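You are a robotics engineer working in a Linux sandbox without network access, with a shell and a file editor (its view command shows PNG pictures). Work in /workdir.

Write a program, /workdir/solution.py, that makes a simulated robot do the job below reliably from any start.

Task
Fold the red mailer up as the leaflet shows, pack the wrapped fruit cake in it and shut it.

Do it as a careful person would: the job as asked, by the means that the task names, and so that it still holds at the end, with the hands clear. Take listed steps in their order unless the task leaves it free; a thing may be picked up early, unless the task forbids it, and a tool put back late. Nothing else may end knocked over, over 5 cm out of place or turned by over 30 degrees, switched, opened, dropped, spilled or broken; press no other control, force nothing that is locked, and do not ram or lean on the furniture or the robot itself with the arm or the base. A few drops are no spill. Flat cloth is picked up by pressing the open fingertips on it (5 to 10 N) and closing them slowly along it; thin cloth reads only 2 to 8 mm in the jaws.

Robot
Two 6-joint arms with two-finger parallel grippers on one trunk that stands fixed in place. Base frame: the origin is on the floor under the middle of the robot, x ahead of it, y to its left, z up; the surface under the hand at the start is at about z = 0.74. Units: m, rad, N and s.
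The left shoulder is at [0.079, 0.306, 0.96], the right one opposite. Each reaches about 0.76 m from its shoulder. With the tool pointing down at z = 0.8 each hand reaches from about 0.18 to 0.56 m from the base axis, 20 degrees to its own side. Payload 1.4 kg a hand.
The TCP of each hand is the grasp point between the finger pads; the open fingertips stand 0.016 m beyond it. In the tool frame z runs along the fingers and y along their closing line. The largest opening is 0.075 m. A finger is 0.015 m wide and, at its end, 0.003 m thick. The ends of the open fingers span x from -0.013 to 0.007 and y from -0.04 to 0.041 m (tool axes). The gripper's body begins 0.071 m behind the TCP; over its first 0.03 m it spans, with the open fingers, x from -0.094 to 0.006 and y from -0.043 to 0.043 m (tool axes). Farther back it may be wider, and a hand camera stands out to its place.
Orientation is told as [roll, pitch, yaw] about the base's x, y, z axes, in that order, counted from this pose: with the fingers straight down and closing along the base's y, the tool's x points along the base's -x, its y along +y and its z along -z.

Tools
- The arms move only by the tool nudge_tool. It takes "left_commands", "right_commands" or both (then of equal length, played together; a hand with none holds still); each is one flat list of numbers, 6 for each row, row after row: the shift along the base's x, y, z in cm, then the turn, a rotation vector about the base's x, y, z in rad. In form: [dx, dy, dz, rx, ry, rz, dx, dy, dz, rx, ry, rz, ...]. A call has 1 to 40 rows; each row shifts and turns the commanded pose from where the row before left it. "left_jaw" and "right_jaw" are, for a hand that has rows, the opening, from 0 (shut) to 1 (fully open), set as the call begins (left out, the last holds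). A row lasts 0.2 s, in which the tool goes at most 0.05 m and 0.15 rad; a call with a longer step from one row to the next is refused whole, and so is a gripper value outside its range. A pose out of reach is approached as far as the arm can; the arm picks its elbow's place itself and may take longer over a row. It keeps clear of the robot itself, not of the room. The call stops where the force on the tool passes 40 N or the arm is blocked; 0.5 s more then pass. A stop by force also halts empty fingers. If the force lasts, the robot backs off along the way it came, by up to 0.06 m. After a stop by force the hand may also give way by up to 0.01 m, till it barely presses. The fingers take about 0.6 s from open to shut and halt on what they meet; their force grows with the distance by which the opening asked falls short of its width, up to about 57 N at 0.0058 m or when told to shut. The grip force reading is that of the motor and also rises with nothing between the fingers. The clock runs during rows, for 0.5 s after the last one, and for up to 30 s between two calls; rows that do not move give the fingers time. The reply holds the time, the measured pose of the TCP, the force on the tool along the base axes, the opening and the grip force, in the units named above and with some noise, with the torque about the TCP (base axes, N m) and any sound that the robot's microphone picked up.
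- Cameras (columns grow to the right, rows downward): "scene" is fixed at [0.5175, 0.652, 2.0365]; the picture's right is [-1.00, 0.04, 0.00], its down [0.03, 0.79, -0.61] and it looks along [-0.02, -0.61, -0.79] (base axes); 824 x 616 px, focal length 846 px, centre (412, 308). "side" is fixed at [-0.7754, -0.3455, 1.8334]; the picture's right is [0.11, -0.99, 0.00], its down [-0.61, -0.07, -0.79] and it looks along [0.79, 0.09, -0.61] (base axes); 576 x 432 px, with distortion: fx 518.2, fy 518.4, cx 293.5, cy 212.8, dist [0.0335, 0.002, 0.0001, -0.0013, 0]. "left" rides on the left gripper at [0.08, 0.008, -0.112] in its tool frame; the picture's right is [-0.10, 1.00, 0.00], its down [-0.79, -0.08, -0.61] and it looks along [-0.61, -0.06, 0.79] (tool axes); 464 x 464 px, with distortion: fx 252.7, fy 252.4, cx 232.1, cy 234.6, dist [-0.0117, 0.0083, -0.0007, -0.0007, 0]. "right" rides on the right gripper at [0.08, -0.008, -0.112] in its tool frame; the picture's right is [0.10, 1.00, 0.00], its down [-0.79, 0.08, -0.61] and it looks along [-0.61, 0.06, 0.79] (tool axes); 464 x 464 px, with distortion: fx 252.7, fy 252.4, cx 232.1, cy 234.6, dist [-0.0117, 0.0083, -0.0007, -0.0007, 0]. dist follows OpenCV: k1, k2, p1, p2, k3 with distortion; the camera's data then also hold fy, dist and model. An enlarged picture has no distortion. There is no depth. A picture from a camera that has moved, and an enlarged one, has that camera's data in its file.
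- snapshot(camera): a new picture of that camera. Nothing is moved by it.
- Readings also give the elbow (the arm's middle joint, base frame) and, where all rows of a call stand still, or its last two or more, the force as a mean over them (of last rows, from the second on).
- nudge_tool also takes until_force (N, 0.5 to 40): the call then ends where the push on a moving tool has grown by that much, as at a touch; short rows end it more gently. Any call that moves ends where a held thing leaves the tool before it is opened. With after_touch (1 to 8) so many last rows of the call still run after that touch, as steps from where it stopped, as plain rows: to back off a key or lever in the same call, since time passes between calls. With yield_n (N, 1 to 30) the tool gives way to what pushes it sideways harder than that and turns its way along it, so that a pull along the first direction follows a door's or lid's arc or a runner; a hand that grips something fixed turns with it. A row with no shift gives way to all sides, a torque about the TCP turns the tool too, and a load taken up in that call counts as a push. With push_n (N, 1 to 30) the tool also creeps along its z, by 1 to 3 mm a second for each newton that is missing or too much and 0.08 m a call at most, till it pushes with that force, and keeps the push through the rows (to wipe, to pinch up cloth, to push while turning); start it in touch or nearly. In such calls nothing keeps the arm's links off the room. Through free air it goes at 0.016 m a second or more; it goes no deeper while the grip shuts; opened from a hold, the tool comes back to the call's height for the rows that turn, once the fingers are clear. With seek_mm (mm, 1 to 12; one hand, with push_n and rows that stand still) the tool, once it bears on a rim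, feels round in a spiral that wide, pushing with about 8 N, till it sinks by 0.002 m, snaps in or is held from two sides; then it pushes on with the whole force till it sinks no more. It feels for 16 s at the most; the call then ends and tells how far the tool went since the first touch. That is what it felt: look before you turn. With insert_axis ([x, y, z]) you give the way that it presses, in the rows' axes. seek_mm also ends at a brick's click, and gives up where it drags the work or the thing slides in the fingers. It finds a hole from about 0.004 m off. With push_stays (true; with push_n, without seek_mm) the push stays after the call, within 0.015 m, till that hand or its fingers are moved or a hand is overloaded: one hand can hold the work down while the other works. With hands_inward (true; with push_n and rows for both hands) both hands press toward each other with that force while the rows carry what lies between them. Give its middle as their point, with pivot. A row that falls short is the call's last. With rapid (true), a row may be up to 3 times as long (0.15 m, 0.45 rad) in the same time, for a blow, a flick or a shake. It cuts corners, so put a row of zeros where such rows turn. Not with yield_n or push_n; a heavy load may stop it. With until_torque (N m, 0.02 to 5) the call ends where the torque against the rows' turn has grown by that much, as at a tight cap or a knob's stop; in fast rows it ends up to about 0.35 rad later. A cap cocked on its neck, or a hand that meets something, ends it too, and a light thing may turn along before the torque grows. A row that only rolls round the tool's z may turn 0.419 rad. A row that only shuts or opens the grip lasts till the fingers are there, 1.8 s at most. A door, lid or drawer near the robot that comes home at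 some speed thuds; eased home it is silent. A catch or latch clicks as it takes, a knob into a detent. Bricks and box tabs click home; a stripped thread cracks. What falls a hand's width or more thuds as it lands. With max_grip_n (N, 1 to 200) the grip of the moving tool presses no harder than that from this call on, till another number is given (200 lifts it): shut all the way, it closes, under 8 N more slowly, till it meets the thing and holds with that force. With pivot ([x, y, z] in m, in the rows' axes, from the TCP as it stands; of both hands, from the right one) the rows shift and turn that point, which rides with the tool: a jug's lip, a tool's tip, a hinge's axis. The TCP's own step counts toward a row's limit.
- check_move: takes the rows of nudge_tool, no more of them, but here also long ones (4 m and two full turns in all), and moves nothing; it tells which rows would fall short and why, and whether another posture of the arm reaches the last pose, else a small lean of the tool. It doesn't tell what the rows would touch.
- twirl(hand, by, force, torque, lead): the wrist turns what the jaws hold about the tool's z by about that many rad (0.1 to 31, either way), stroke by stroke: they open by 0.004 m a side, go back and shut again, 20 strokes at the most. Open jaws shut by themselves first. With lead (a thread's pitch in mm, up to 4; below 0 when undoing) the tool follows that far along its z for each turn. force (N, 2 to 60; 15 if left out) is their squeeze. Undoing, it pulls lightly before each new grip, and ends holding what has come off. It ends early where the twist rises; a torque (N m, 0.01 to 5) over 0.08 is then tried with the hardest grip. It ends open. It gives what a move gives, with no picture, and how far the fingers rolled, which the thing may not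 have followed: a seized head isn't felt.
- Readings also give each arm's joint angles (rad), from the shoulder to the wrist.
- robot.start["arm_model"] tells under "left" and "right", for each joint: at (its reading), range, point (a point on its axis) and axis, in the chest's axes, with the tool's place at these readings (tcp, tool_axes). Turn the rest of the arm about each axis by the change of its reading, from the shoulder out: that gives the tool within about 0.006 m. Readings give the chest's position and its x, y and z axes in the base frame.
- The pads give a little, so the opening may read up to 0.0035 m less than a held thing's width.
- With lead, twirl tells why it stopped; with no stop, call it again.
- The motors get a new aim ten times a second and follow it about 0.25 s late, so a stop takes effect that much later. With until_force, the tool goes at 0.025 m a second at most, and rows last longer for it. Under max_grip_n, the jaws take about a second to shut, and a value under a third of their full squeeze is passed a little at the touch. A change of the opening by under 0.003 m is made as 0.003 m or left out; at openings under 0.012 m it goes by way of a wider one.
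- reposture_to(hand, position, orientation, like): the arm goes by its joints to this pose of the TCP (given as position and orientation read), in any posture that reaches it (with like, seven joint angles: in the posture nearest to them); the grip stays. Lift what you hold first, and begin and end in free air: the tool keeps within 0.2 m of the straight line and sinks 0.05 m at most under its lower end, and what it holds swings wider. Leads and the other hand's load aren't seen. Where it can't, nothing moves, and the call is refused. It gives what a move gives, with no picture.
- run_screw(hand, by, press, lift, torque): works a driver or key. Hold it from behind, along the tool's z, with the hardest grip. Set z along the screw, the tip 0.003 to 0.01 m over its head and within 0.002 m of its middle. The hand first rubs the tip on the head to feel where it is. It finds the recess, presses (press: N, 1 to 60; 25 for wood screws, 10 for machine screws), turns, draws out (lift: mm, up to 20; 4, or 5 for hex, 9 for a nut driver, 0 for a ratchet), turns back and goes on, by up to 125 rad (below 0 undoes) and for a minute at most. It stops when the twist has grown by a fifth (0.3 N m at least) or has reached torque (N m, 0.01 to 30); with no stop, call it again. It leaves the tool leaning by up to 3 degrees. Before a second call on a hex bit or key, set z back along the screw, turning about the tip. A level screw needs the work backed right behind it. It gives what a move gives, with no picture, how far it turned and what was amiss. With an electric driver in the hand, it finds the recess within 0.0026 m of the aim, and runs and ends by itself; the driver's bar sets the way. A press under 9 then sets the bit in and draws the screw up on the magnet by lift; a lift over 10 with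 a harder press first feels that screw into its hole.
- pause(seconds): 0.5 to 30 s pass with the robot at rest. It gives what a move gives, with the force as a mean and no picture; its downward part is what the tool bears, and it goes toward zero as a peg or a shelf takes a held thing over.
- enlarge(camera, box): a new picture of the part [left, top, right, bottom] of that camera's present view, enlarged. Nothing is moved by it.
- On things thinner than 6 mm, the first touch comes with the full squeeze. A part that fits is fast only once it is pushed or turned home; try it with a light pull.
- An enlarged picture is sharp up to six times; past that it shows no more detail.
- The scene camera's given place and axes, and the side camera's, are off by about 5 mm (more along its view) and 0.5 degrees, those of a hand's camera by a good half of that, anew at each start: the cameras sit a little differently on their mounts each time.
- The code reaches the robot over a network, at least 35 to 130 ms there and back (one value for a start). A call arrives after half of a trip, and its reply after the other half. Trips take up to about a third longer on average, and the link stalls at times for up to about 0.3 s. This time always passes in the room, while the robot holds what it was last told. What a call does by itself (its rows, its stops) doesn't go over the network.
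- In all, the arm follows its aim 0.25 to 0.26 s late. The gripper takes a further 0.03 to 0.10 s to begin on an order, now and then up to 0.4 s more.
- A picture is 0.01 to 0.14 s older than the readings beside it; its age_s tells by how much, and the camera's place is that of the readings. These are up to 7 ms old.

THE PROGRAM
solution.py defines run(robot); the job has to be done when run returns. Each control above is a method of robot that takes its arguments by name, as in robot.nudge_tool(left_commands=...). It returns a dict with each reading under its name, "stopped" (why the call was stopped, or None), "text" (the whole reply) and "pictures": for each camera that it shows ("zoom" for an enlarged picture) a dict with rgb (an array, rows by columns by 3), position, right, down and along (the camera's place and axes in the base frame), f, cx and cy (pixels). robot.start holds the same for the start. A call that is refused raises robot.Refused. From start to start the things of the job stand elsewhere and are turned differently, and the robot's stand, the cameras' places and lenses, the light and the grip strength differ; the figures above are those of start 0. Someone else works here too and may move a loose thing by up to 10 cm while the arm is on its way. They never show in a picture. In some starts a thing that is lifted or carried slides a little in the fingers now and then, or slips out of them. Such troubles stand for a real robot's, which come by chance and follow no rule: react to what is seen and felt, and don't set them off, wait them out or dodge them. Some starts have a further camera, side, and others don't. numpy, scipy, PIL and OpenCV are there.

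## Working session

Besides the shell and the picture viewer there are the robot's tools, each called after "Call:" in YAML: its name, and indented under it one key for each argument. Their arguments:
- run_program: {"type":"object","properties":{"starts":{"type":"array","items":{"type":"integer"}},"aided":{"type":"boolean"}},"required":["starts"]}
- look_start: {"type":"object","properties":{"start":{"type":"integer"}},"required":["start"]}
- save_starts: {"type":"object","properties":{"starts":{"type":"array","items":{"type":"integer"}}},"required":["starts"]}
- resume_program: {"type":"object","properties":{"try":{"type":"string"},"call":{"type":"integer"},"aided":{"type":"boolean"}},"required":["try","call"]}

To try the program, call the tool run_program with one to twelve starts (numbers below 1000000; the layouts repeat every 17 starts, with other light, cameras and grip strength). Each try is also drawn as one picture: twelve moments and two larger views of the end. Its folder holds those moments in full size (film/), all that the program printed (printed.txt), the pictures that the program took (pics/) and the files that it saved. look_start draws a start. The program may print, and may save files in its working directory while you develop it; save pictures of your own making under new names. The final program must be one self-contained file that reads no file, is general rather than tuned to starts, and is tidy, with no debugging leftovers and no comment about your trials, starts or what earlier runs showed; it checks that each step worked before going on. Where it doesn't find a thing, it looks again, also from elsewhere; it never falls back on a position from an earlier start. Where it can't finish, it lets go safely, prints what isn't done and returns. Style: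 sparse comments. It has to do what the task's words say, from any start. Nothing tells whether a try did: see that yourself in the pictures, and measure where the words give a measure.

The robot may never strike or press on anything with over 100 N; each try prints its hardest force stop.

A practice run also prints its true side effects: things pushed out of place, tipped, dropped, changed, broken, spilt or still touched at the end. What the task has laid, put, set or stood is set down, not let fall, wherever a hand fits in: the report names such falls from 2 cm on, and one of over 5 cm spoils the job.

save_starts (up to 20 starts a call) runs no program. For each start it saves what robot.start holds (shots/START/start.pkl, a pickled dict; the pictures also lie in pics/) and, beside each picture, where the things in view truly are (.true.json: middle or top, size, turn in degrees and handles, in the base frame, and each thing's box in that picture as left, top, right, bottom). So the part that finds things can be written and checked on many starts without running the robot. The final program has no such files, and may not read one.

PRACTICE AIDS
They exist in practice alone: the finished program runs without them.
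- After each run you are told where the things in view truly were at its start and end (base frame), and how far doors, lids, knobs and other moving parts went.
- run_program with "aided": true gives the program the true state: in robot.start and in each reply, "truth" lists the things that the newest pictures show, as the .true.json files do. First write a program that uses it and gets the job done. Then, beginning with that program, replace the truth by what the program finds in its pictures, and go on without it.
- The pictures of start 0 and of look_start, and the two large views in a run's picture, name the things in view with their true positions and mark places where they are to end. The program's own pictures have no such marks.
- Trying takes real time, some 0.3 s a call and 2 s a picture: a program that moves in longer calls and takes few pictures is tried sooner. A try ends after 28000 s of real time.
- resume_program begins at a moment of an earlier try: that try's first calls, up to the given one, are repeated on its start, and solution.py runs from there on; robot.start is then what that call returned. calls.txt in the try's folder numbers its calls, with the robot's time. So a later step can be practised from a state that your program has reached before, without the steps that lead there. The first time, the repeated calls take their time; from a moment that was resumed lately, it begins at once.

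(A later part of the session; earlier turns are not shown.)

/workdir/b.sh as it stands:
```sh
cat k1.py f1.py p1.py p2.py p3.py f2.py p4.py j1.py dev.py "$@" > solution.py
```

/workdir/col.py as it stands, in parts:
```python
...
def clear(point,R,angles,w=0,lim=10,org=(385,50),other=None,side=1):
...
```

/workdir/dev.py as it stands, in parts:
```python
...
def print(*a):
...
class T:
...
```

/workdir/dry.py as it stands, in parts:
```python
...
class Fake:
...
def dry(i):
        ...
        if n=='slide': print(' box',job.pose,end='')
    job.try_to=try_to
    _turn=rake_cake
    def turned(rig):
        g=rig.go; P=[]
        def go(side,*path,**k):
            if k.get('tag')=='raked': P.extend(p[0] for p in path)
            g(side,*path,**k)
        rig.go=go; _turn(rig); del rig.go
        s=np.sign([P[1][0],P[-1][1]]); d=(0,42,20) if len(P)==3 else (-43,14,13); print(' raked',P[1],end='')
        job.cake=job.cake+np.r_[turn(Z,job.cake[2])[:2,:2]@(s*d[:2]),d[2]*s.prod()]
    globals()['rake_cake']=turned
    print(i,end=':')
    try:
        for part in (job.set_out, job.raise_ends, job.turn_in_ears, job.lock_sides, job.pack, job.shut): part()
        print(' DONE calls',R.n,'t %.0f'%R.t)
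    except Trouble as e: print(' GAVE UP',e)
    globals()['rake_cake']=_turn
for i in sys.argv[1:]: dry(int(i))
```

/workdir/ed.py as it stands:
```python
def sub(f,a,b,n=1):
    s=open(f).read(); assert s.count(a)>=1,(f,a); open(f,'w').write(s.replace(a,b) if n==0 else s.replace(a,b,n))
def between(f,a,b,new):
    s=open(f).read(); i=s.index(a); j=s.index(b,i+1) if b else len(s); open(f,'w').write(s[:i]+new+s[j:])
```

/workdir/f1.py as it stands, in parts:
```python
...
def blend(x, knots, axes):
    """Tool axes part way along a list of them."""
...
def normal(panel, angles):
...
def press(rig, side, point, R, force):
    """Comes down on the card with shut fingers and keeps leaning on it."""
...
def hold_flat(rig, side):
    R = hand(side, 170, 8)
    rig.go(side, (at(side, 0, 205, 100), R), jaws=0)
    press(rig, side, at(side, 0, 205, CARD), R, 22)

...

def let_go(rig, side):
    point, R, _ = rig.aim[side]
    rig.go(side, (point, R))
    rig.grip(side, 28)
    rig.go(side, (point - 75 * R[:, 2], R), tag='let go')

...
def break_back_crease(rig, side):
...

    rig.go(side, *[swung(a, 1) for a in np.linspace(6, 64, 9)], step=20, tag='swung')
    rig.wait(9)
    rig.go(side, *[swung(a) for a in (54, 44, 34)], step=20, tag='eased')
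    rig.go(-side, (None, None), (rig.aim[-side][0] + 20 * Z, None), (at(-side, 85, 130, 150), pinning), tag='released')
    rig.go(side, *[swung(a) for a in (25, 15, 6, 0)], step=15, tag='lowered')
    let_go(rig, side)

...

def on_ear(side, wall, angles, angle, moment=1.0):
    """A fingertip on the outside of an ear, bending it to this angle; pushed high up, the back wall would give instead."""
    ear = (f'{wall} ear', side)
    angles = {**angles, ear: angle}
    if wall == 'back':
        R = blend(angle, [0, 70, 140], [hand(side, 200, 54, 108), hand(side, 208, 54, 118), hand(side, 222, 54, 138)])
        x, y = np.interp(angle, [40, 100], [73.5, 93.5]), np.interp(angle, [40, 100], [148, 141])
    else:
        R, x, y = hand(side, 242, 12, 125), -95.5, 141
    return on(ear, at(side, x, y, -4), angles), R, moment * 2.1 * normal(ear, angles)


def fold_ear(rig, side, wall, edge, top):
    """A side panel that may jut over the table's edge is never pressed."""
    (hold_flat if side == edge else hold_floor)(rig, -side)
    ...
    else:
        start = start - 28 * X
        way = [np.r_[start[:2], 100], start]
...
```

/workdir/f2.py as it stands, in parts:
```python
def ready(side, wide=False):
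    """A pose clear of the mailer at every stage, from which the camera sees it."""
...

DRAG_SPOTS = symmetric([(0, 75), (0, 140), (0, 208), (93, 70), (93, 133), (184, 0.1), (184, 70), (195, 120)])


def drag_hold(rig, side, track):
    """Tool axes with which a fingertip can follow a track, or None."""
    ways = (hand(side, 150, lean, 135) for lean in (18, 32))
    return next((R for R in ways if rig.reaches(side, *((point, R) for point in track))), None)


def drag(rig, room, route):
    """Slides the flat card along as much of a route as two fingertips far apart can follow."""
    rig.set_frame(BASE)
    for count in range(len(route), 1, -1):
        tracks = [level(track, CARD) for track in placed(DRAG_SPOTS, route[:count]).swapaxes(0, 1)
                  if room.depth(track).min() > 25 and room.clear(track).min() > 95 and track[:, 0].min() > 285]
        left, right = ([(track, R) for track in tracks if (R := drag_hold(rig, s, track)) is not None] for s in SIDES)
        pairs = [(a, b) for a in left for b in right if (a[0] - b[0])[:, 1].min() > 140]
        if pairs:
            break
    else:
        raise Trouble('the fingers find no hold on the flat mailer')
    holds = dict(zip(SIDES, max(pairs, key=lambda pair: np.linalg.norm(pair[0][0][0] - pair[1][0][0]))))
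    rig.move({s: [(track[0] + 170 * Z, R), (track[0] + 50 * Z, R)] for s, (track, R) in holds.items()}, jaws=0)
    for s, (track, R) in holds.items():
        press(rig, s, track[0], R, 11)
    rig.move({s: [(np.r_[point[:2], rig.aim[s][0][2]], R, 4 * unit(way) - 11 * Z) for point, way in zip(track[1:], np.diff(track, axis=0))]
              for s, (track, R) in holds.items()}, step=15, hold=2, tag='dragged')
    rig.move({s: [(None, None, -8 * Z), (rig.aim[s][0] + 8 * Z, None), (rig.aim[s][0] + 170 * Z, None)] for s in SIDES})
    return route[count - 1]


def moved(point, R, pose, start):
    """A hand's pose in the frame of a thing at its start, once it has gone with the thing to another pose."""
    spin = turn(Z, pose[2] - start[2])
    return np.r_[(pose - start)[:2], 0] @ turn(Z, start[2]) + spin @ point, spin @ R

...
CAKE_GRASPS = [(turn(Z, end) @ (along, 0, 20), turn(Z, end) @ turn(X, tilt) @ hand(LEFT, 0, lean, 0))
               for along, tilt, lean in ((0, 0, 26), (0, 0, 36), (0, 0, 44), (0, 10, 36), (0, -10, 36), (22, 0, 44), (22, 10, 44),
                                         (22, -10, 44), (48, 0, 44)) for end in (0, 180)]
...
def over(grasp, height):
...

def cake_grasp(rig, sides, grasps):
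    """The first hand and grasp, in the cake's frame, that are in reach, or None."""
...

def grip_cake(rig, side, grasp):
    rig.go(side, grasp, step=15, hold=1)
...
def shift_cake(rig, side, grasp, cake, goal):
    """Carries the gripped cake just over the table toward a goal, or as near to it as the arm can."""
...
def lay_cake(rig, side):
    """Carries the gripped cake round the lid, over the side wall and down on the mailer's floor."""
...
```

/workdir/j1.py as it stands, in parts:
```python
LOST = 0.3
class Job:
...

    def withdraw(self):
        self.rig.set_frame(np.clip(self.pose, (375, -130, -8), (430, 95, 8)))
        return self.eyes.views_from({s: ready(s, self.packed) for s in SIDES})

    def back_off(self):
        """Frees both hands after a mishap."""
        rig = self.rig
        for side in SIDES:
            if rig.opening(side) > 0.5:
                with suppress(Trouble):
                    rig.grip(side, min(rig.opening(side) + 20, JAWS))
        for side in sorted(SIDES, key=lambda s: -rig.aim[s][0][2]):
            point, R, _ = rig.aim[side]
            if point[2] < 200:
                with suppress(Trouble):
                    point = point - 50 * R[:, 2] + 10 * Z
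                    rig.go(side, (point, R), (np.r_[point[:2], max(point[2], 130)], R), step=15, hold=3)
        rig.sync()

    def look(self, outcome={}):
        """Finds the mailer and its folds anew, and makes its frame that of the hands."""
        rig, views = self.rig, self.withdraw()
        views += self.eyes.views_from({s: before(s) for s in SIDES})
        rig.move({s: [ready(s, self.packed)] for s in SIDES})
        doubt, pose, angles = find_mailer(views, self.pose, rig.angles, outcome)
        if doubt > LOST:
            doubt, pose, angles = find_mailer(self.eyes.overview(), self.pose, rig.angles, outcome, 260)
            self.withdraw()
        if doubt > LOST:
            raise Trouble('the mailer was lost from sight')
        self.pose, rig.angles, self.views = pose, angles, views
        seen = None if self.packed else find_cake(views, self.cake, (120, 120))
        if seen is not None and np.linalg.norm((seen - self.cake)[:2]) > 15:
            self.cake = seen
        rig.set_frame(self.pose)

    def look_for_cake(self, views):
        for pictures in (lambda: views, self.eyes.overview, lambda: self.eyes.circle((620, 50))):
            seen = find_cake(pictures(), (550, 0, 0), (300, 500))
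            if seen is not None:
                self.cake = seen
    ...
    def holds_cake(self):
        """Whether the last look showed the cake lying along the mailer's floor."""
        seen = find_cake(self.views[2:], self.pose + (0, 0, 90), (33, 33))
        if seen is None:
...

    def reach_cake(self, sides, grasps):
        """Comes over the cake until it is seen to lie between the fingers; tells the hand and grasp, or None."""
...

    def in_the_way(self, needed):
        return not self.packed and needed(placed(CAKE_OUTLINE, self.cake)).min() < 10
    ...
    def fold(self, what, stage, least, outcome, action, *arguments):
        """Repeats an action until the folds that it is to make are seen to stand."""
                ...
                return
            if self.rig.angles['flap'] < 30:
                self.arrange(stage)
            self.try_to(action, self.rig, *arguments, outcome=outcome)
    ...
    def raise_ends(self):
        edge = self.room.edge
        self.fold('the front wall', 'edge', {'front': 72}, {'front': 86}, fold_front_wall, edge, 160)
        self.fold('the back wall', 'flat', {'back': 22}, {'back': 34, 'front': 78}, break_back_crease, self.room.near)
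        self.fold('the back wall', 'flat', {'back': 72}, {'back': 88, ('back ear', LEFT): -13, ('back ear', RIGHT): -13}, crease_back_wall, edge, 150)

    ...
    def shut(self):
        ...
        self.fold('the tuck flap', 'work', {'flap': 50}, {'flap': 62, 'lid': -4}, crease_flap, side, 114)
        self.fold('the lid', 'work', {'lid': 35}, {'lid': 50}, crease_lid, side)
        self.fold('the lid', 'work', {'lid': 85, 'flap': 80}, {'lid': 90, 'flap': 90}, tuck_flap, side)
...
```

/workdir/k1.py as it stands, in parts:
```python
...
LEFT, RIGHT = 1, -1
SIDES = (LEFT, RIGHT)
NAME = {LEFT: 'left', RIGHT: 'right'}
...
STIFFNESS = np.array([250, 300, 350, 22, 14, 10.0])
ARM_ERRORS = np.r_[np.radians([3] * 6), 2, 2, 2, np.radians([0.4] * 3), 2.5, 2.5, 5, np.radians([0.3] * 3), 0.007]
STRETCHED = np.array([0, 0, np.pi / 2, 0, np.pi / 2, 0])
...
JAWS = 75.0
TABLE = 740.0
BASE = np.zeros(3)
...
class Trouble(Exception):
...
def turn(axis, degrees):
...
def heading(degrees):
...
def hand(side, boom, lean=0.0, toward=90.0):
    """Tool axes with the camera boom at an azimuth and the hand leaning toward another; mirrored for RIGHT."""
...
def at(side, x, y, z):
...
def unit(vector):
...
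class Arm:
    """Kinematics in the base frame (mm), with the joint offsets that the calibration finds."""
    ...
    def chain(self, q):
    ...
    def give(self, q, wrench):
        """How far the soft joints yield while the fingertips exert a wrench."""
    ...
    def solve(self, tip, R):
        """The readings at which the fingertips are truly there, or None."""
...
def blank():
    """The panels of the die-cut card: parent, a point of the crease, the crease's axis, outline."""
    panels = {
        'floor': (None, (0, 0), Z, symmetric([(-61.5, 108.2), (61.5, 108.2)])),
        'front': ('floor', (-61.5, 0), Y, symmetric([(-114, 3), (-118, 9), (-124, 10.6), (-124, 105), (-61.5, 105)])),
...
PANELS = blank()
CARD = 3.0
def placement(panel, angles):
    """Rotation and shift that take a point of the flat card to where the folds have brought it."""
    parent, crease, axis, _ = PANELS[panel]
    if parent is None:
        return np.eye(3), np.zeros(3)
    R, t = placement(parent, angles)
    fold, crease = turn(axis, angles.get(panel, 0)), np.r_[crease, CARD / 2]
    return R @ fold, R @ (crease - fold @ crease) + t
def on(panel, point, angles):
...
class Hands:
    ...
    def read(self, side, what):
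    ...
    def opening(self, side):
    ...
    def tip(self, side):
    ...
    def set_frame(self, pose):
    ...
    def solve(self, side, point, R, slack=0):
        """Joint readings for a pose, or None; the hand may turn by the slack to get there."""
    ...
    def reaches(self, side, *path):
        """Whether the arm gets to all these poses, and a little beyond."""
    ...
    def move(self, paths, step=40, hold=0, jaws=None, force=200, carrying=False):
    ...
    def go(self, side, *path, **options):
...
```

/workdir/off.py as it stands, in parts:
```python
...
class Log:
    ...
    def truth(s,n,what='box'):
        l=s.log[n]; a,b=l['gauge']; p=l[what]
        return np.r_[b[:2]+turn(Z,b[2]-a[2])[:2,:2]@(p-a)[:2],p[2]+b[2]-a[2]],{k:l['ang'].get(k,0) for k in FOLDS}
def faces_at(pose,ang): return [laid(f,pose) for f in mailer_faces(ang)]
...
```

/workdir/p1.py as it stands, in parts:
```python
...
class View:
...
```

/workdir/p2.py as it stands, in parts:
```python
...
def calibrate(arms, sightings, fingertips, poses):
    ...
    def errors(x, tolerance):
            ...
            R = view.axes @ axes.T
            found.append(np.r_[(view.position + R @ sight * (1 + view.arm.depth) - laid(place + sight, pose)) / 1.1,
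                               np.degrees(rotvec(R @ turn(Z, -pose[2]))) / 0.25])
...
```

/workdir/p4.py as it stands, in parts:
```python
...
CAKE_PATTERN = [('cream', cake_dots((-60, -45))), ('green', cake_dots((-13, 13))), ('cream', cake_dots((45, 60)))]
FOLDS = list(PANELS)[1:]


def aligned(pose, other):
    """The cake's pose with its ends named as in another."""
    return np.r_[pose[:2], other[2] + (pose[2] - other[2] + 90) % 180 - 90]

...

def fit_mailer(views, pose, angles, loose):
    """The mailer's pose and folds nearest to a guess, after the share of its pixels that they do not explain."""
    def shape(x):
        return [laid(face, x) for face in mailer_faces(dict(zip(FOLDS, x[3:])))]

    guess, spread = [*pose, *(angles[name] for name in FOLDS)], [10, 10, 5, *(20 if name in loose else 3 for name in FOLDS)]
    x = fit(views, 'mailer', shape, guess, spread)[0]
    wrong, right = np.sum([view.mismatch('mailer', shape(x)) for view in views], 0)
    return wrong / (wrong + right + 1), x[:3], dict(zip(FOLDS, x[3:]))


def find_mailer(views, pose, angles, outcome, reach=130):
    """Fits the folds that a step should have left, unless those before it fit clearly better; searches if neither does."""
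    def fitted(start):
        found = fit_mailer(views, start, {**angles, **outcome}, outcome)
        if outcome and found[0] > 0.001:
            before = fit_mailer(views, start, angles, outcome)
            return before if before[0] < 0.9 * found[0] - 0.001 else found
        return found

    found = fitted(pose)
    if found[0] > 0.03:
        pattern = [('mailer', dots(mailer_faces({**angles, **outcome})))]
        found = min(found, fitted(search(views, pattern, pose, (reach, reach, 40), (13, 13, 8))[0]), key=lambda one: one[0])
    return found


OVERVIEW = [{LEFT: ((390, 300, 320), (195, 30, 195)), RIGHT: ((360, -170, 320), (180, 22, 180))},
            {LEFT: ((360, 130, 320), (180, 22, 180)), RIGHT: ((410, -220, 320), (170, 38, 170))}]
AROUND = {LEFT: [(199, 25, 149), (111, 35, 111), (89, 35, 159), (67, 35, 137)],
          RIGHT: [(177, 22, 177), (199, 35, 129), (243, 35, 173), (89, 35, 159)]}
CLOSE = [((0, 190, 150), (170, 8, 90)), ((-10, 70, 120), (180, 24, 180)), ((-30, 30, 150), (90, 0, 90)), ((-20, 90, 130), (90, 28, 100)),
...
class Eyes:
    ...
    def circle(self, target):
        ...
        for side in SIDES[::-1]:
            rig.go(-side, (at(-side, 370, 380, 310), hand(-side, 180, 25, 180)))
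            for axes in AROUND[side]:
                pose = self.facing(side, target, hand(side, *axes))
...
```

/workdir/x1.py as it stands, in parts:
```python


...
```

```bash
cd /workdir && cat > t32.py <<'E'
exec(open('off.py').read())
np.set_printoptions(precision=1,suppress=True,linewidth=200)
for r in sorted(glob.glob('runs/0[67]*/log.pkl')):
    try: L=Log(r[5:-8])
    except Exception as e: continue
    for s in SIDES:
        l=[l for l in L.log if l['side']==s]
        if l and 'err' in l[-1] and len(l[-1]['err'])==19 and len(l)>12:
            e=l[-1]['err']; a=Arm(L.st,s); print(r[5:-8],s,'mount',a.gaze.T@e[12:15]*3,'depth%%%.2f'%(e[18]*.7),'shift',e[6:9]*2,'off',e[:6]*3)
E
python3 t32.py
```

```text
068_start2 1 mount [ 1.3 -1.4 -6.3] depth%-1.60 shift [-0.1  0.5  0.5] off [ 0.9  0.3  0.9 -1.7 -0.7  3.5]
068_start2 -1 mount [-0.4  1.3 -0.3] depth%-0.83 shift [ 0.1 -0.5 -1.5] off [-0.8  0.6  0.6  1.8  1.2 -0.2]
070_start2 1 mount [ 1.3 -1.4 -6.3] depth%-1.60 shift [-0.1  0.5  0.5] off [ 0.9  0.3  0.9 -1.7 -0.7  3.5]
070_start2 -1 mount [-0.4  1.3 -0.3] depth%-0.83 shift [ 0.1 -0.5 -1.5] off [-0.8  0.6  0.6  1.8  1.2 -0.2]
072_start2 1 mount [ 1.3 -1.4 -6.3] depth%-1.60 shift [-0.1  0.5  0.5] off [ 0.9  0.3  0.9 -1.7 -0.7  3.5]
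072_start2 -1 mount [-0.4  1.3 -0.3] depth%-0.83 shift [ 0.1 -0.5 -1.5] off [-0.8  0.6  0.6  1.8  1.2 -0.2]
074_start14 1 mount [-0.6  0.4 -0.9] depth%-0.97 shift [0.  2.2 0.9] off [-1.   0.5  0.9  3.4 -1.6  1.7]
074_start14 -1 mount [-3.4 -1.1  0.8] depth%-0.19 shift [-0.  -2.2 -0.5] off [-0.1  1.  -0.1  3.3 -1.6 -0.9]
074_start5 1 mount [-0.2 -1.2  8.1] depth%-1.49 shift [0.2 0.6 0.6] off [-3.1 -0.1  0.4  3.9 -0.4  0.6]
074_start5 -1 mount [ 3.3 -0.7  0.7] depth%-0.78 shift [-0.2 -0.6 -1.2] off [ 0.9 -0.5  0.1 -3.  -3.2  4.5]
076_start0 1 mount [ 1.3 -2.3  0.7] depth%-0.64 shift [ 0.1 -0.4 -0.1] off [-0.9  0.9 -0.8  0.1 -2.1 -4.3]
076_start0 -1 mount [-0.5  0.8  4.9] depth%-0.43 shift [-0.1  0.4 -1.1] off [ 0.7  0.1 -0.5 -0.9  2.   2.4]
076_start11 1 mount [0.  0.  2.9] depth%-1.00 shift [-0.1 -0.5 -0.4] off [ 0.8  0.2  0.2 -3.7 -1.7  3.4]
076_start11 -1 mount [-0.6 -2.   1.8] depth%-0.65 shift [ 0.1  0.5 -1.4] off [-1.1  0.7  0.2  0.4  1.7 -0.6]
076_start12 1 mount [0.6 2.3 2.6] depth%-1.03 shift [ 0.  -0.4 -0.7] off [-0.7 -0.   0.6 -0.8 -1.5  0.9]
076_start12 -1 mount [-2.1 -1.7  2. ] depth%-0.47 shift [-0.   0.4 -1.7] off [ 0.   0.3  0.  -0.3 -0.3 -1.4]
076_start4 1 mount [-1.   1.3  0.6] depth%-0.77 shift [-0.  -1.7  0.6] off [ 0.7  0.3 -1.   0.3  2.2 -0.6]
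076_start4 -1 mount [-2.4 -3.8  0.3] depth%-0.96 shift [ 0.   1.7 -1.1] off [-0.3 -0.1 -0.1 -0.1  0.5 -0.1]
076_start5 1 mount [-0.3 -1.4  8.2] depth%-1.52 shift [ 0.2  3.7 -2. ] off [-2.9  0.3 -0.1  3.9 -0.5  1.8]
076_start5 -1 mount [ 3.5 -0.6  0.5] depth%-0.57 shift [-0.2 -3.7  0.9] off [ 1.7  0.1  0.3 -3.4 -3.   4.5]
076_start7 1 mount [ 1.2 -0.3  4.8] depth%-0.80 shift [ 0.1  1.1 -0.2] off [-1.4 -0.8  0.9  0.8 -1.8 -2. ]
076_start7 -1 mount [0.5 0.  7.8] depth%-0.54 shift [-0.1 -1.1 -0.9] off [-0.1 -0.3  0.8 -1.  -2.   2.6]
```

```bash
cd /workdir && cat > e.py <<'E'
from ed import *
sub('k1.py',"np.radians([0.3] * 3), 0.007]","np.radians([0.3] * 3), 0.005]")
sub('p2.py',"sight * (1 + view.arm.depth)","sight * (0.992 + view.arm.depth)")
# rocking
sub('k1.py',"'floor': (None, (0, 0), Z,","'floor': (None, (61.5, 0), Y,")
sub('k1.py','''    if parent is None:
        return np.eye(3), np.zeros(3)
    R, t = placement(parent, angles)
''','''    R, t = placement(parent, angles) if parent else (np.eye(3), np.zeros(3))
''')
sub('k1.py',"parent, a point of the crease, the crease's axis, outline.\"\"\"","parent, a point of the crease, the crease's axis, outline. The floor can rock on the table.\"\"\"")
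sub('f1.py',"    rig.go(side, (at(side, 0, 205, 100), R), jaws=0)\n","    rig.go(side, (at(side, 0, 205, 100), R), (on('floor', at(side, 0, 205, 20), rig.angles), R), jaws=0)\n")
sub('f1.py','''def let_go(rig, side):
    point, R, _ = rig.aim[side]
    rig.go(side, (point, R))
    rig.grip(side, 28)
    rig.go(side, (point - 75 * R[:, 2], R), tag='let go')''','''def let_go(rig, side, opening=28, lift=75):
    point, R, _ = rig.aim[side]
    rig.go(side, (point, R))
    rig.grip(side, opening)
    rig.go(side, (point - lift * R[:, 2], R), tag='let go')''')
sub('f1.py',"np.linspace(6, 64, 9)], step=20, tag='swung')","np.linspace(6, 68, 9)], step=20, tag='swung')")
sub('f1.py',"for a in (54, 44, 34)], step=20","for a in (58, 47, 36)], step=20")
sub('f1.py',"for a in (25, 15, 6, 0)], step=15, tag='lowered')\n    let_go(rig, side)","for a in (26, 15, 6, 0)], step=15, tag='lowered')\n    let_go(rig, side, JAWS, 120)")
sub('p4.py',"FOLDS = list(PANELS)[1:]\n","")
between('p4.py','def fit_mailer','OVERVIEW','''def fit_mailer(views, pose, angles, loose):
    """The mailer's pose and folds nearest to a guess, after the share of its pixels that they do not explain."""
    def shape(x):
        return [laid(face, x) for face in mailer_faces(dict(zip(PANELS, x[3:])))]

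    spread = [10, 10, 5, *(20 if name in loose else 0.01 if name == 'floor' else 3 for name in PANELS)]
    x = fit(views, 'mailer', shape, [*pose, *(angles[name] for name in PANELS)], spread)[0]
    wrong, right = np.sum([view.mismatch('mailer', shape(x)) for view in views], 0)
    return wrong / (wrong + right + 1), x[:3], dict(zip(PANELS, x[3:]))


def find_mailer(views, pose, angles, outcome, reach=130):
    """Fits the folds that a step should have left, unless those before it fit clearly better; searches if neither does."""
    def fitted(start):
        found = fit_mailer(views, start, {**angles, **outcome}, outcome)
        others = [angles] * bool(outcome) + [{**angles, **ROCKED}] * (angles['back'] < 50 < angles['front'])
        for other in others:
            if found[0] > 0.001:
                rival = fit_mailer(views, start, other, [*outcome, *ROCKED] if other['floor'] else outcome)
                found = rival if rival[0] < 0.9 * found[0] - 0.001 else found
        return found

    angles = {**angles, 'floor': 0}
    found = fitted(pose)
    if found[0] > 0.03:
        pattern = [('mailer', dots(mailer_faces({**angles, **outcome})))]
        found = min(found, fitted(search(views, pattern, pose, (reach, reach, 40), (13, 13, 8))[0]), key=lambda one: one[0])
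    return found


''')
sub('p4.py',"\n\ndef aligned","ROCKED = {'floor': 30, 'back': 30}\n\n\ndef aligned")
sub('off.py',"for k in FOLDS}","for k in PANELS}")
# front ears
between('f1.py','def on_ear','def fold_ear','''def on_ear(side, wall, angles, angle, moment=1.0):
    """A fingertip on the outside of an ear, bending it to this angle. The back ear is pushed low, or its wall would give."""
    ear = (f'{wall} ear', side)
    angles = {**angles, ear: angle}
    if wall == 'back':
        R = blend(angle, [0, 70, 140], [hand(side, 200, 54, 108), hand(side, 208, 54, 118), hand(side, 222, 54, 138)])
        x, y = np.interp(angle, [40, 100], [73.5, 93.5]), np.interp(angle, [40, 100], [148, 141])
    else:
        angles[wall] += moment * np.interp(angle, [95, 145], [max(90 - angles[wall], 6), 0])
        R, x, y = hand(side, 242, 12, 125), np.interp(angle, [50, 110], [-88, -95.5]), 142
    return on(ear, at(side, x, y, -4), angles), R, moment * 2.3 * normal(ear, angles)


''')
sub('f1.py',"start = start - 28 * X","start = start - 36 * X")
# drag
between('f2.py','def drag_hold','def moved','''def drag_hold(rig, side, track):
    """Tool axes with which a fingertip can follow a track, or None. It trails, since tip first it would dig in."""
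    trailing = turn(unit(np.cross(Z, track[-1] - track[0] + 0.01 * X)), 12)
    ways = (trailing @ hand(side, 150, lean, 150) for lean in (0, 14, 28, 38))
    return next((R for R in ways if (track + R @ BOOM)[:, 0].min() > SHELF and rig.reaches(side, *((point, R) for point in track))), None)


def drag(rig, room, route):
    """Slides the flat card along as much of a route as two fingertips far apart can follow."""
    rig.set_frame(BASE)
    for count in range(len(route), 1, -1):
        tracks = [level(track, CARD) for track in placed(DRAG_SPOTS, route[:count]).swapaxes(0, 1)
                  if room.depth(track).min() > 25 and room.clear(track).min() > 95 and track[:, 0].min() > 305]
        left, right = ([(track, R) for track in tracks if (R := drag_hold(rig, s, track)) is not None] for s in SIDES)
        pairs = [(a, b) for a in left for b in right if (a[0] - b[0])[:, 1].min() > 170]
        if pairs:
            break
    else:
        raise Trouble('the fingers find no hold on the flat mailer')
    holds = dict(zip(SIDES, max(pairs, key=lambda pair: np.linalg.norm(pair[0][0][0] - pair[1][0][0]))))
    rig.move({s: [(track[0] + 170 * Z, R), (track[0] + 50 * Z, R)] for s, (track, R) in holds.items()}, jaws=0)
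    for s, (track, R) in holds.items():
        press(rig, s, track[0], R, 10)
    rig.move({s: [(np.r_[point[:2], rig.aim[s][0][2]], R, 5.5 * unit(way) - 10 * Z) for point, way in zip(track[1:], np.diff(track, axis=0))]
              for s, (track, R) in holds.items()}, step=15, hold=2, tag='dragged')
    ends = dict(rig.aim)
    rig.move({s: [(point + (point - rig.tip(s)[0]) * (1, 1, 0), R, load)] for s, (point, R, load) in ends.items()}, step=5, hold=2, tag='caught up')
    rig.move({s: [(point, R, -8 * Z), (point + 8 * Z, R), (point + 170 * Z, R)] for s, (point, R, _) in ends.items()})
    return route[count - 1]


''')
sub('f2.py',"DRAG_SPOTS = ","BOOM, SHELF = np.array([100, 0, -127]), 205\nDRAG_SPOTS = ")
sub('f2.py','''BOOM, SHELF''','''def behind(side):
    """A pose from which the camera sees the front ears against the table."""
    return at(side, 115, 195, 275), hand(side, 62, 32, 125)


def stand_aside(rig, side):
    point, R = at(side, 370, 380, TABLE + 310), hand(side, 180, 25, 180)
    rig.go(side, ((point - rig.origin) @ rig.axes, rig.axes.T @ R))


BOOM, SHELF''')
sub('p4.py',"            rig.go(-side, (at(-side, 370, 380, 310), hand(-side, 180, 25, 180)))\n","            stand_aside(rig, -side)\n")
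# cake ways
between('f2.py','def cake_grasp(','def grip_cake','''def grasps(sides, poses):
    """Ways to the cake, in its frame: a hand, and a path that begins where the camera has a last look."""
    return [(side, [over(pose, 45), pose]) for side in sides for pose in poses]


def rakes(rig):
    """Ways for a fingertip to draw a crosswise cake nearer: by its far edge, or at the last by an end."""
    for along, lean in ((40, 45), (45, 50), (55, 55), (None, 46)):
        for side in sorted(SIDES, key=lambda s: np.linalg.norm(rig.arms[s].points[0] - rig.origin)):
            shoulder = (rig.arms[side].points[0] - rig.origin) @ rig.axes * (1, 1, 0)
            signs = np.r_[np.sign(shoulder[:2]), 1]
            toward = unit(shoulder - signs * (50, 0, 0))
            azimuth = np.degrees(np.arctan2(toward[1], toward[0]))
            if along:
                start = signs * (along, -27.5, 30) - 18 * np.tan(np.radians(lean)) * toward
                points = [start + 24 * Z + 10 * toward, start, start + signs * (0, 80, 0)]
            else:
                points = signs * [(100, 8, 54), (98, 4, 18), (78, 4, 18), (58, 26, 18), (30, 50, 18), (42, 66, 22)]
            looking = 70 * toward + 80 * Z, hand(LEFT, azimuth, 38, azimuth)
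            yield side, [looking, *((point, hand(LEFT, azimuth, lean, azimuth)) for point in points)]


def rake_cake(rig, side, path):
    rig.go(side, over(path[0], 20), jaws=0)
    rig.go(side, *path, step=8, hold=1, tag='raked')
    rig.go(side, (path[-1][0] + 15 * Z, None), over(path[-1], 110))


''')
between('j1.py','    def withdraw','    def look_for_cake','''    def withdraw(self):
        """Brings the hands to their ready poses, first the one that is farther over."""
        rig = self.rig
        rig.set_frame(np.clip(self.pose, (375, -130, -8), (430, 95, 8)))
        for side in sorted(SIDES, key=lambda s: s * rig.aim[s][0][1]):
            rig.go(side, ready(side, self.packed))
        return self.eyes.views_from({s: ready(s, self.packed) for s in SIDES})

    def back_off(self):
        """Frees both hands after a mishap."""
        rig = self.rig
        for side in SIDES:
            if rig.opening(side) > 0.5:
                with suppress(Trouble):
                    rig.grip(side, min(rig.opening(side) + 20, JAWS))
        for side in sorted(SIDES, key=lambda s: -rig.aim[s][0][2]):
            if rig.aim[side][0][2] < 200:
                with suppress(Trouble):
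                    point, R, _ = rig.aim[side]
                    rig.go(side, (point - 50 * R[:, 2] + 10 * Z, R), step=15)
                with suppress(Trouble):
                    point = rig.aim[side][0]
                    rig.go(side, (np.r_[point[:2], max(point[2], 130)], None), step=15, hold=3)

    def look(self, outcome={}):
        """Finds the mailer and its folds anew, and makes its frame that of the hands."""
        rig, views = self.rig, self.withdraw()
        for pose in (behind, before):
            views += self.eyes.views_from({s: pose(s) for s in SIDES})
            rig.move({s: [ready(s, self.packed)] for s in SIDES})
        doubt, pose, angles = find_mailer(views, self.pose, rig.angles, outcome)
        if doubt > LOST:
            doubt, pose, angles = find_mailer(self.eyes.overview(), self.pose, rig.angles, outcome, 260)
            self.withdraw()
        if doubt > LOST:
            raise Trouble('the mailer was lost from sight')
        self.pose, rig.angles, self.views = pose, angles, views
        seen = None if self.packed else find_cake(views, self.cake, (120, 120))
        if seen is not None and np.linalg.norm((seen - self.cake)[:2]) > 15:
            self.cake = seen
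        rig.set_frame(self.pose)

''')
sub('j1.py',"find_cake(self.views[2:],","find_cake(self.views,")
between('j1.py','    def reach_cake','    def in_the_way','''    def reach_cake(self, ways):
        """Comes over the cake until it is seen to lie still; tells the first hand and way that are in reach, or None."""
        rig, sides = self.rig, SIDES
        for attempt in range(6):
            rig.set_frame(self.cake)
            side, path = next(((s, path) for s, path in ways() if s in sides and rig.reaches(s, *path)), (None, None))
            if not side:
                if attempt:
                    rig.go(sides[0], over(rig.aim[sides[0]][:2], 70))
                return None
            if not attempt:
                stand_aside(rig, -side)
                rig.go(side, over(path[0], 85), jaws=JAWS)
            sides, seen = [side], find_cake(self.eyes.views_from({side: path[0]}), self.cake, (110, 110))
            if seen is None:
                rig.go(side, over(path[0], 85))
                self.look_for_cake(self.withdraw())
                raise Trouble('the cake was not where it had been')
            seen = aligned(seen, self.cake)
            still, self.cake = np.abs(seen - self.cake).max() < 4, seen
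            if still:
                rig.set_frame(self.cake)
                return side, path[1:]
        raise Trouble('the cake does not lie still')

    def park_cake(self, needed, later):
        rig = self.rig
        packer, goal = self.room.parking(self.cake, needed, later, {s: rig.arms[s].points[0] for s in SIDES})
        found = self.reach_cake(lambda: [*grasps((packer, -packer), CAKE_GRASPS[2:]), *rakes(rig)])
        if not found:
            raise Trouble('the cake lies out of reach')
        side, path = found
        if len(path) > 1:
            rake_cake(rig, side, path)
            self.look_for_cake(self.withdraw())
        else:
            grip_cake(rig, side, *path)
            self.cake = shift_cake(rig, side, *path, self.cake, goal)

    def pack_cake(self):
        rig = self.rig
        side = LEFT if ((self.cake - self.pose) @ heading(self.pose[2] + 90)) > 0 else RIGHT
        found = self.reach_cake(lambda: grasps([side], CAKE_GRASPS[:4]))
        if not found:
            tray = self.room.needed(self.pose, {'pack': self.pose})
            return self.park_cake(tray, tray)
        grip_cake(rig, side, *found[1])
        rig.set_frame(self.pose)
        lay_cake(rig, side)

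    def succeeds(self, action, *arguments):
        try:
            action(*arguments)
            return True
        except Trouble as trouble:
            print(f'Trying again: {trouble}')
            self.back_off()
            return False

    def try_to(self, action, *arguments, outcome={}):
        self.succeeds(action, *arguments)
        if not any(self.succeeds(self.look, outcome) for _ in range(3)):
            raise Trouble('the mailer could not be seen')

''')
sub('j1.py',"            if self.rig.angles['flap'] < 30:\n","            if stage:\n")
sub('j1.py',"{'front': 86}, fold_front_wall, edge, 160)","{'front': 84, ('front ear', LEFT): -5, ('front ear', RIGHT): -5}, fold_front_wall, edge, 156)")
sub('j1.py',"{'back': 34, 'front': 78}","{'back': 31, 'front': 78}")
sub('j1.py',"self.fold('the back wall', 'flat', {'back': 72}","self.fold('the back wall', None, {'back': 72}")
sub('j1.py',"self.fold('the lid', 'work',","self.fold('the lid', None,",0)
sub('dry.py',"    def turned(rig):","    def turned(rig,side,path):")
sub('dry.py',"_turn(rig); del","_turn(rig,side,path); del")
sub('dry.py',"    job.try_to=try_to\n","""    job.try_to=try_to
    global drag_hold
    if 'c' in sys.argv:
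        _go=job.rig.move
        def mv(paths,tag=None,**k):
            if tag=='dragged':
                for s,path in paths.items():
                    o=[]
                    for p,Rr,w in (path[0],path[-1]):
                        a=job.rig.arms[s]; q=job.rig.solve(s,p,Rr,18); d=lambda F:(a.chain(q+a.give(q,np.r_[F,0,0,0]))[0]+16*a.chain(q+a.give(q,np.r_[F,0,0,0]))[1][:,2]-a.chain(q)[0]-16*a.chain(q)[1][:,2])[2]
                        o+=['%s k%.1f c%.2f'%(p[:2],1/d(Z),d(Z-.6*unit(w*(1,1,0)))/d(Z))]
                    print('\\n   ',NAME[s],*o,end='')
            _go(paths,**k)
        job.rig.move=mv
""")
sub('dry.py',"for i in sys.argv[1:]: dry(int(i))","for i in sys.argv[1:]:\n    if i!='c': dry(int(i))")
E
python3 e.py && (timeout 550 python3 dry.py c 0 1 2 3 4 5 6 7 8 > /tmp/d1.txt 2>&1 & timeout 550 python3 dry.py c 9 10 11 12 13 14 15 16 > /tmp/d2.txt 2>&1; wait; cat /tmp/d1.txt /tmp/d2.txt | cut -c1-250)
```

```text
0: cake [656. 134. 164.]
    left [490.   6.] k0.8 c1.55 [469. 115.] k1.0 c1.61
    right [ 563. -368.] k0.9 c1.46 [ 487. -267.] k1.2 c1.51 box [371. -69. -28.] box [395. -54.   0.] cake [656. 134. 164.] DONE calls 417 t 978
1: cake [656. 134. 164.]
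    left [517. -53.] k0.5 c1.48 [469. 115.] k0.7 c1.60
    right [ 321. -347.] k1.6 c1.78 [ 391. -230.] k1.3 c1.56 box [371. -69. -28.] box [395. -54.   0.] cake [656. 134. 164.] DONE calls 417 t 979
2: cake [656. 270.  -3.]
    left [465. 145.] k1.3 c1.34 [465. 271.] k1.5 c1.24
    right [ 491. -235.] k1.2 c1.25 [ 497. -109.] k1.1 c1.12 box [374.  84. -26.] box [395.  54.   2.] cake [656. 270.  -3.] DONE calls 417 t 980
3: cake [656. 134. 164.]
    left [539. -65.] k0.5 c1.41 [469. 115.] k0.7 c1.68
    right [ 350. -340.] k2.7 c1.13 [ 501. -217.] k1.3 c1.01 box [371. -69. -28.] box [395. -54.   0.] cake [656. 134. 164.] DONE calls 417 t 978
4: raked [-32. -44.  30.] cake [ 648. -147.   53.] cake [593.  33.   5.] cake [680. 174. -11.]
    left [527. -50.] k0.5 c1.54 [469.  43.] k0.6 c1.67
    right [ 367. -365.] k1.4 c1.68 [ 391. -302.] k1.4 c1.61 box [ 371. -141.  -28.] box [ 416. -102.    0.] cake [680. 174. -11.] DONE calls 449 t 1045
5: raked [-42.  50.  30.] cake [646.  36. -59.] cake [656. 142. -15.]
    left [454. -27.] k0.8 c1.48 [468. 130.] k1.1 c1.48
    right [ 375. -401.] k1.3 c1.61 [ 500. -250.] k0.9 c1.38 box [377. -57. -26.] box [395. -48.   0.] cake [656. 142. -15.] DONE calls 433 t 1009
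6: cake [664. 198. -10.]
    left [441. 131.] k1.2 c1.34 [465. 175.] k1.2 c1.29
    right [ 463. -249.] k1.5 c1.06 [ 497. -205.] k1.3 c1.01 box [374. -12. -26.] box [395.   0.   0.] cake [664. 198. -10.] DONE calls 417 t 975
7: cake [656. 158. 167.]
    left [532. -12.] k0.5 c1.40 [469. 235.] k0.8 c1.60
    right [ 400. -257.] k1.8 c0.27 [533. -35.] k0.8 c0.66 box [371.  51. -28.] box [392. -24.   0.] cake [656. 158. 167.] DONE calls 417 t 981
8: cake [656. 198. -10.]
    left [454.  19.] k1.0 c1.36 [469. 178.] k1.3 c1.30
    right [ 422. -313.] k1.8 c1.23 [ 501. -154.] k1.2 c1.03 box [371.  -6. -28.] box [392.   0.   0.] cake [656. 198. -10.] DONE calls 417 t 977
9: cake [664. 198. -10.]
    left [407. -26.] k1.0 c1.38 [468. 127.] k1.2 c1.30
    right [ 507. -394.] k0.9 c1.47 [ 500. -253.] k1.0 c1.42 box [377. -60. -26.] box [395. -51.   0.] cake [664. 198. -10.] DONE calls 417 t 977
10:
    left [448.  93.] k1.0 c1.33 [468. 106.] k1.0 c1.31
    right [ 513. -283.] k1.1 c1.54 [ 500. -274.] k1.2 c1.55 box [377. -81. -26.] box [398. -66.   0.] cake [666. 137.   6.] DONE calls 401 t 944
11: cake [656. 198. 170.]
    left [514.  57.] k0.8 c1.63 [404. 208.] k1.4 c1.96
    right [ 345. -323.] k1.5 c1.72 [ 404. -208.] k1.2 c1.51 box [404.   0.   0.] cake [656. 198. 170.] DONE calls 403 t 955
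12: raked [-98.  -4.  18.] cake [676. -35. -83.] raked [50. 53. 30.] cake [ 634.  -40. -103.] cake [ 616. -282. -178.]
    left [522. 191.] k1.2 c1.43 [469. 226.] k1.5 c1.56
    right [ 438. -181.] k1.6 c0.95 [ 487. -156.] k1.3 c0.94 box [371.  42. -28.] box [404.  72.  -2.] cake [ 616. -282. -178.] DONE calls 448 t 1040
13: cake [664. 278.  -2.]
    left [629.  50.] k0.4 c1.38 [469. 271.] k0.6 c1.56
    right [ 402. -257.] k2.0 c1.04 [ 487. -111.] k1.2 c1.03 box [371.  87. -28.] box [392.  18.   0.] cake [664. 278.  -2.] DONE calls 417 t 981
14:
    left [469. 190.] k1.3 c1.28 [469. 190.] k1.3 c1.28
    right [ 487. -192.] k1.3 c1.56 [ 487. -192.] k1.3 c1.56 box [371.   6. -28.] box [425.  66.  -6.] cake [656. 238.  -6.] cake [656. 238.  -6.] DONE calls 417 t 978
15: cake [664. 254. 176.]
    left [561.  88.] k0.7 c1.53 [469. 271.] k1.2 c1.65
    right [ 402. -227.] k1.4 c1.55 [391. -74.] k1.2 c1.38 box [371.  87. -28.] box [392.  33.   0.] cake [664. 254. 176.] DONE calls 417 t 980
16: cake [656. 198. -10.]
    left [427.  85.] k1.3 c1.39 [465. 259.] k1.4 c1.25
    right [ 406. -296.] k1.9 c1.24 [ 497. -121.] k1.1 c1.01 box [374.  72. -26.] box [392.   0.   0.] cake [656. 198. -10.] DONE calls 417 t 981
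```

```bash
cd /workdir && cat > e.py <<'E'
from ed import *
between('f2.py','def drag_hold','def drag(','''def drag_hold(rig, side, track):
    """Tool axes with which a fingertip can follow a track, or None. It trails, since tip first it would dig in."""
    way = unit(track[-1] - track[0] + 0.01 * X)
    for lean in (0, 14, 28, 38):
        R = turn(np.cross(Z, way), 12) @ hand(side, 150, lean, 150)
        if R[:, 2] @ way < 0.08 and (track + R @ BOOM)[:, 0].min() > SHELF and rig.reaches(side, *((point, R) for point in track)):
            return R
    return None


''')
E
python3 e.py && (timeout 550 python3 dry.py c 7 12 3 > /tmp/d1.txt 2>&1 & timeout 550 python3 dry.py c 13 16 6 > /tmp/d2.txt 2>&1; wait; cat /tmp/d1.txt /tmp/d2.txt | cut -c1-250); sh b.sh x1.py
```

```text
7: cake [656. 158. 167.]
    left [532. -12.] k0.5 c1.41 [499. 161.] k0.7 c1.53
    right [ 400. -257.] k2.0 c1.08 [ 496. -117.] k1.1 c1.00 box [360.   6. -42.]
    left [485. 199.] k1.4 c1.35 [469. 235.] k1.5 c1.35
    right [ 456. -182.] k1.5 c0.98 [ 487. -147.] k1.2 c0.97 box [371.  51. -28.] box [392. -24.   0.] cake [656. 158. 167.] DONE calls 434 t 1012
12: raked [-98.  -4.  18.] cake [676. -35. -83.] raked [50. 53. 30.] cake [ 634.  -40. -103.] cake [ 616. -282. -178.]
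    left [522. 191.] k1.2 c1.43 [469. 226.] k1.5 c1.56
    right [ 438. -181.] k1.6 c0.95 [ 487. -156.] k1.3 c0.94 box [371.  42. -28.] box [404.  72.  -2.] cake [ 616. -282. -178.] DONE calls 448 t 1040
3: cake [656. 134. 164.]
    left [539. -65.] k0.5 c1.41 [469. 115.] k0.7 c1.68
    right [ 350. -340.] k2.7 c1.13 [ 501. -217.] k1.3 c1.01 box [371. -69. -28.] box [395. -54.   0.] cake [656. 134. 164.] DONE calls 417 t 978
13: cake [664. 278.  -2.]
    left [629.  50.] k0.4 c1.38 [469. 271.] k0.6 c1.56
    right [ 402. -257.] k2.0 c1.04 [ 487. -111.] k1.2 c1.03 box [371.  87. -28.] box [392.  18.   0.] cake [664. 278.  -2.] DONE calls 417 t 981
16: cake [656. 198. -10.]
    left [427.  85.] k1.3 c1.39 [465. 259.] k1.4 c1.25
    right [ 406. -296.] k1.9 c1.24 [ 497. -121.] k1.1 c1.01 box [374.  72. -26.] box [392.   0.   0.] cake [656. 198. -10.] DONE calls 417 t 981
6: cake [664. 198. -10.]
    left [441. 131.] k1.2 c1.34 [465. 175.] k1.2 c1.29
    right [ 463. -249.] k1.5 c1.06 [ 497. -205.] k1.3 c1.01 box [374. -12. -26.] box [395.   0.   0.] cake [664. 198. -10.] DONE calls 417 t 975
```

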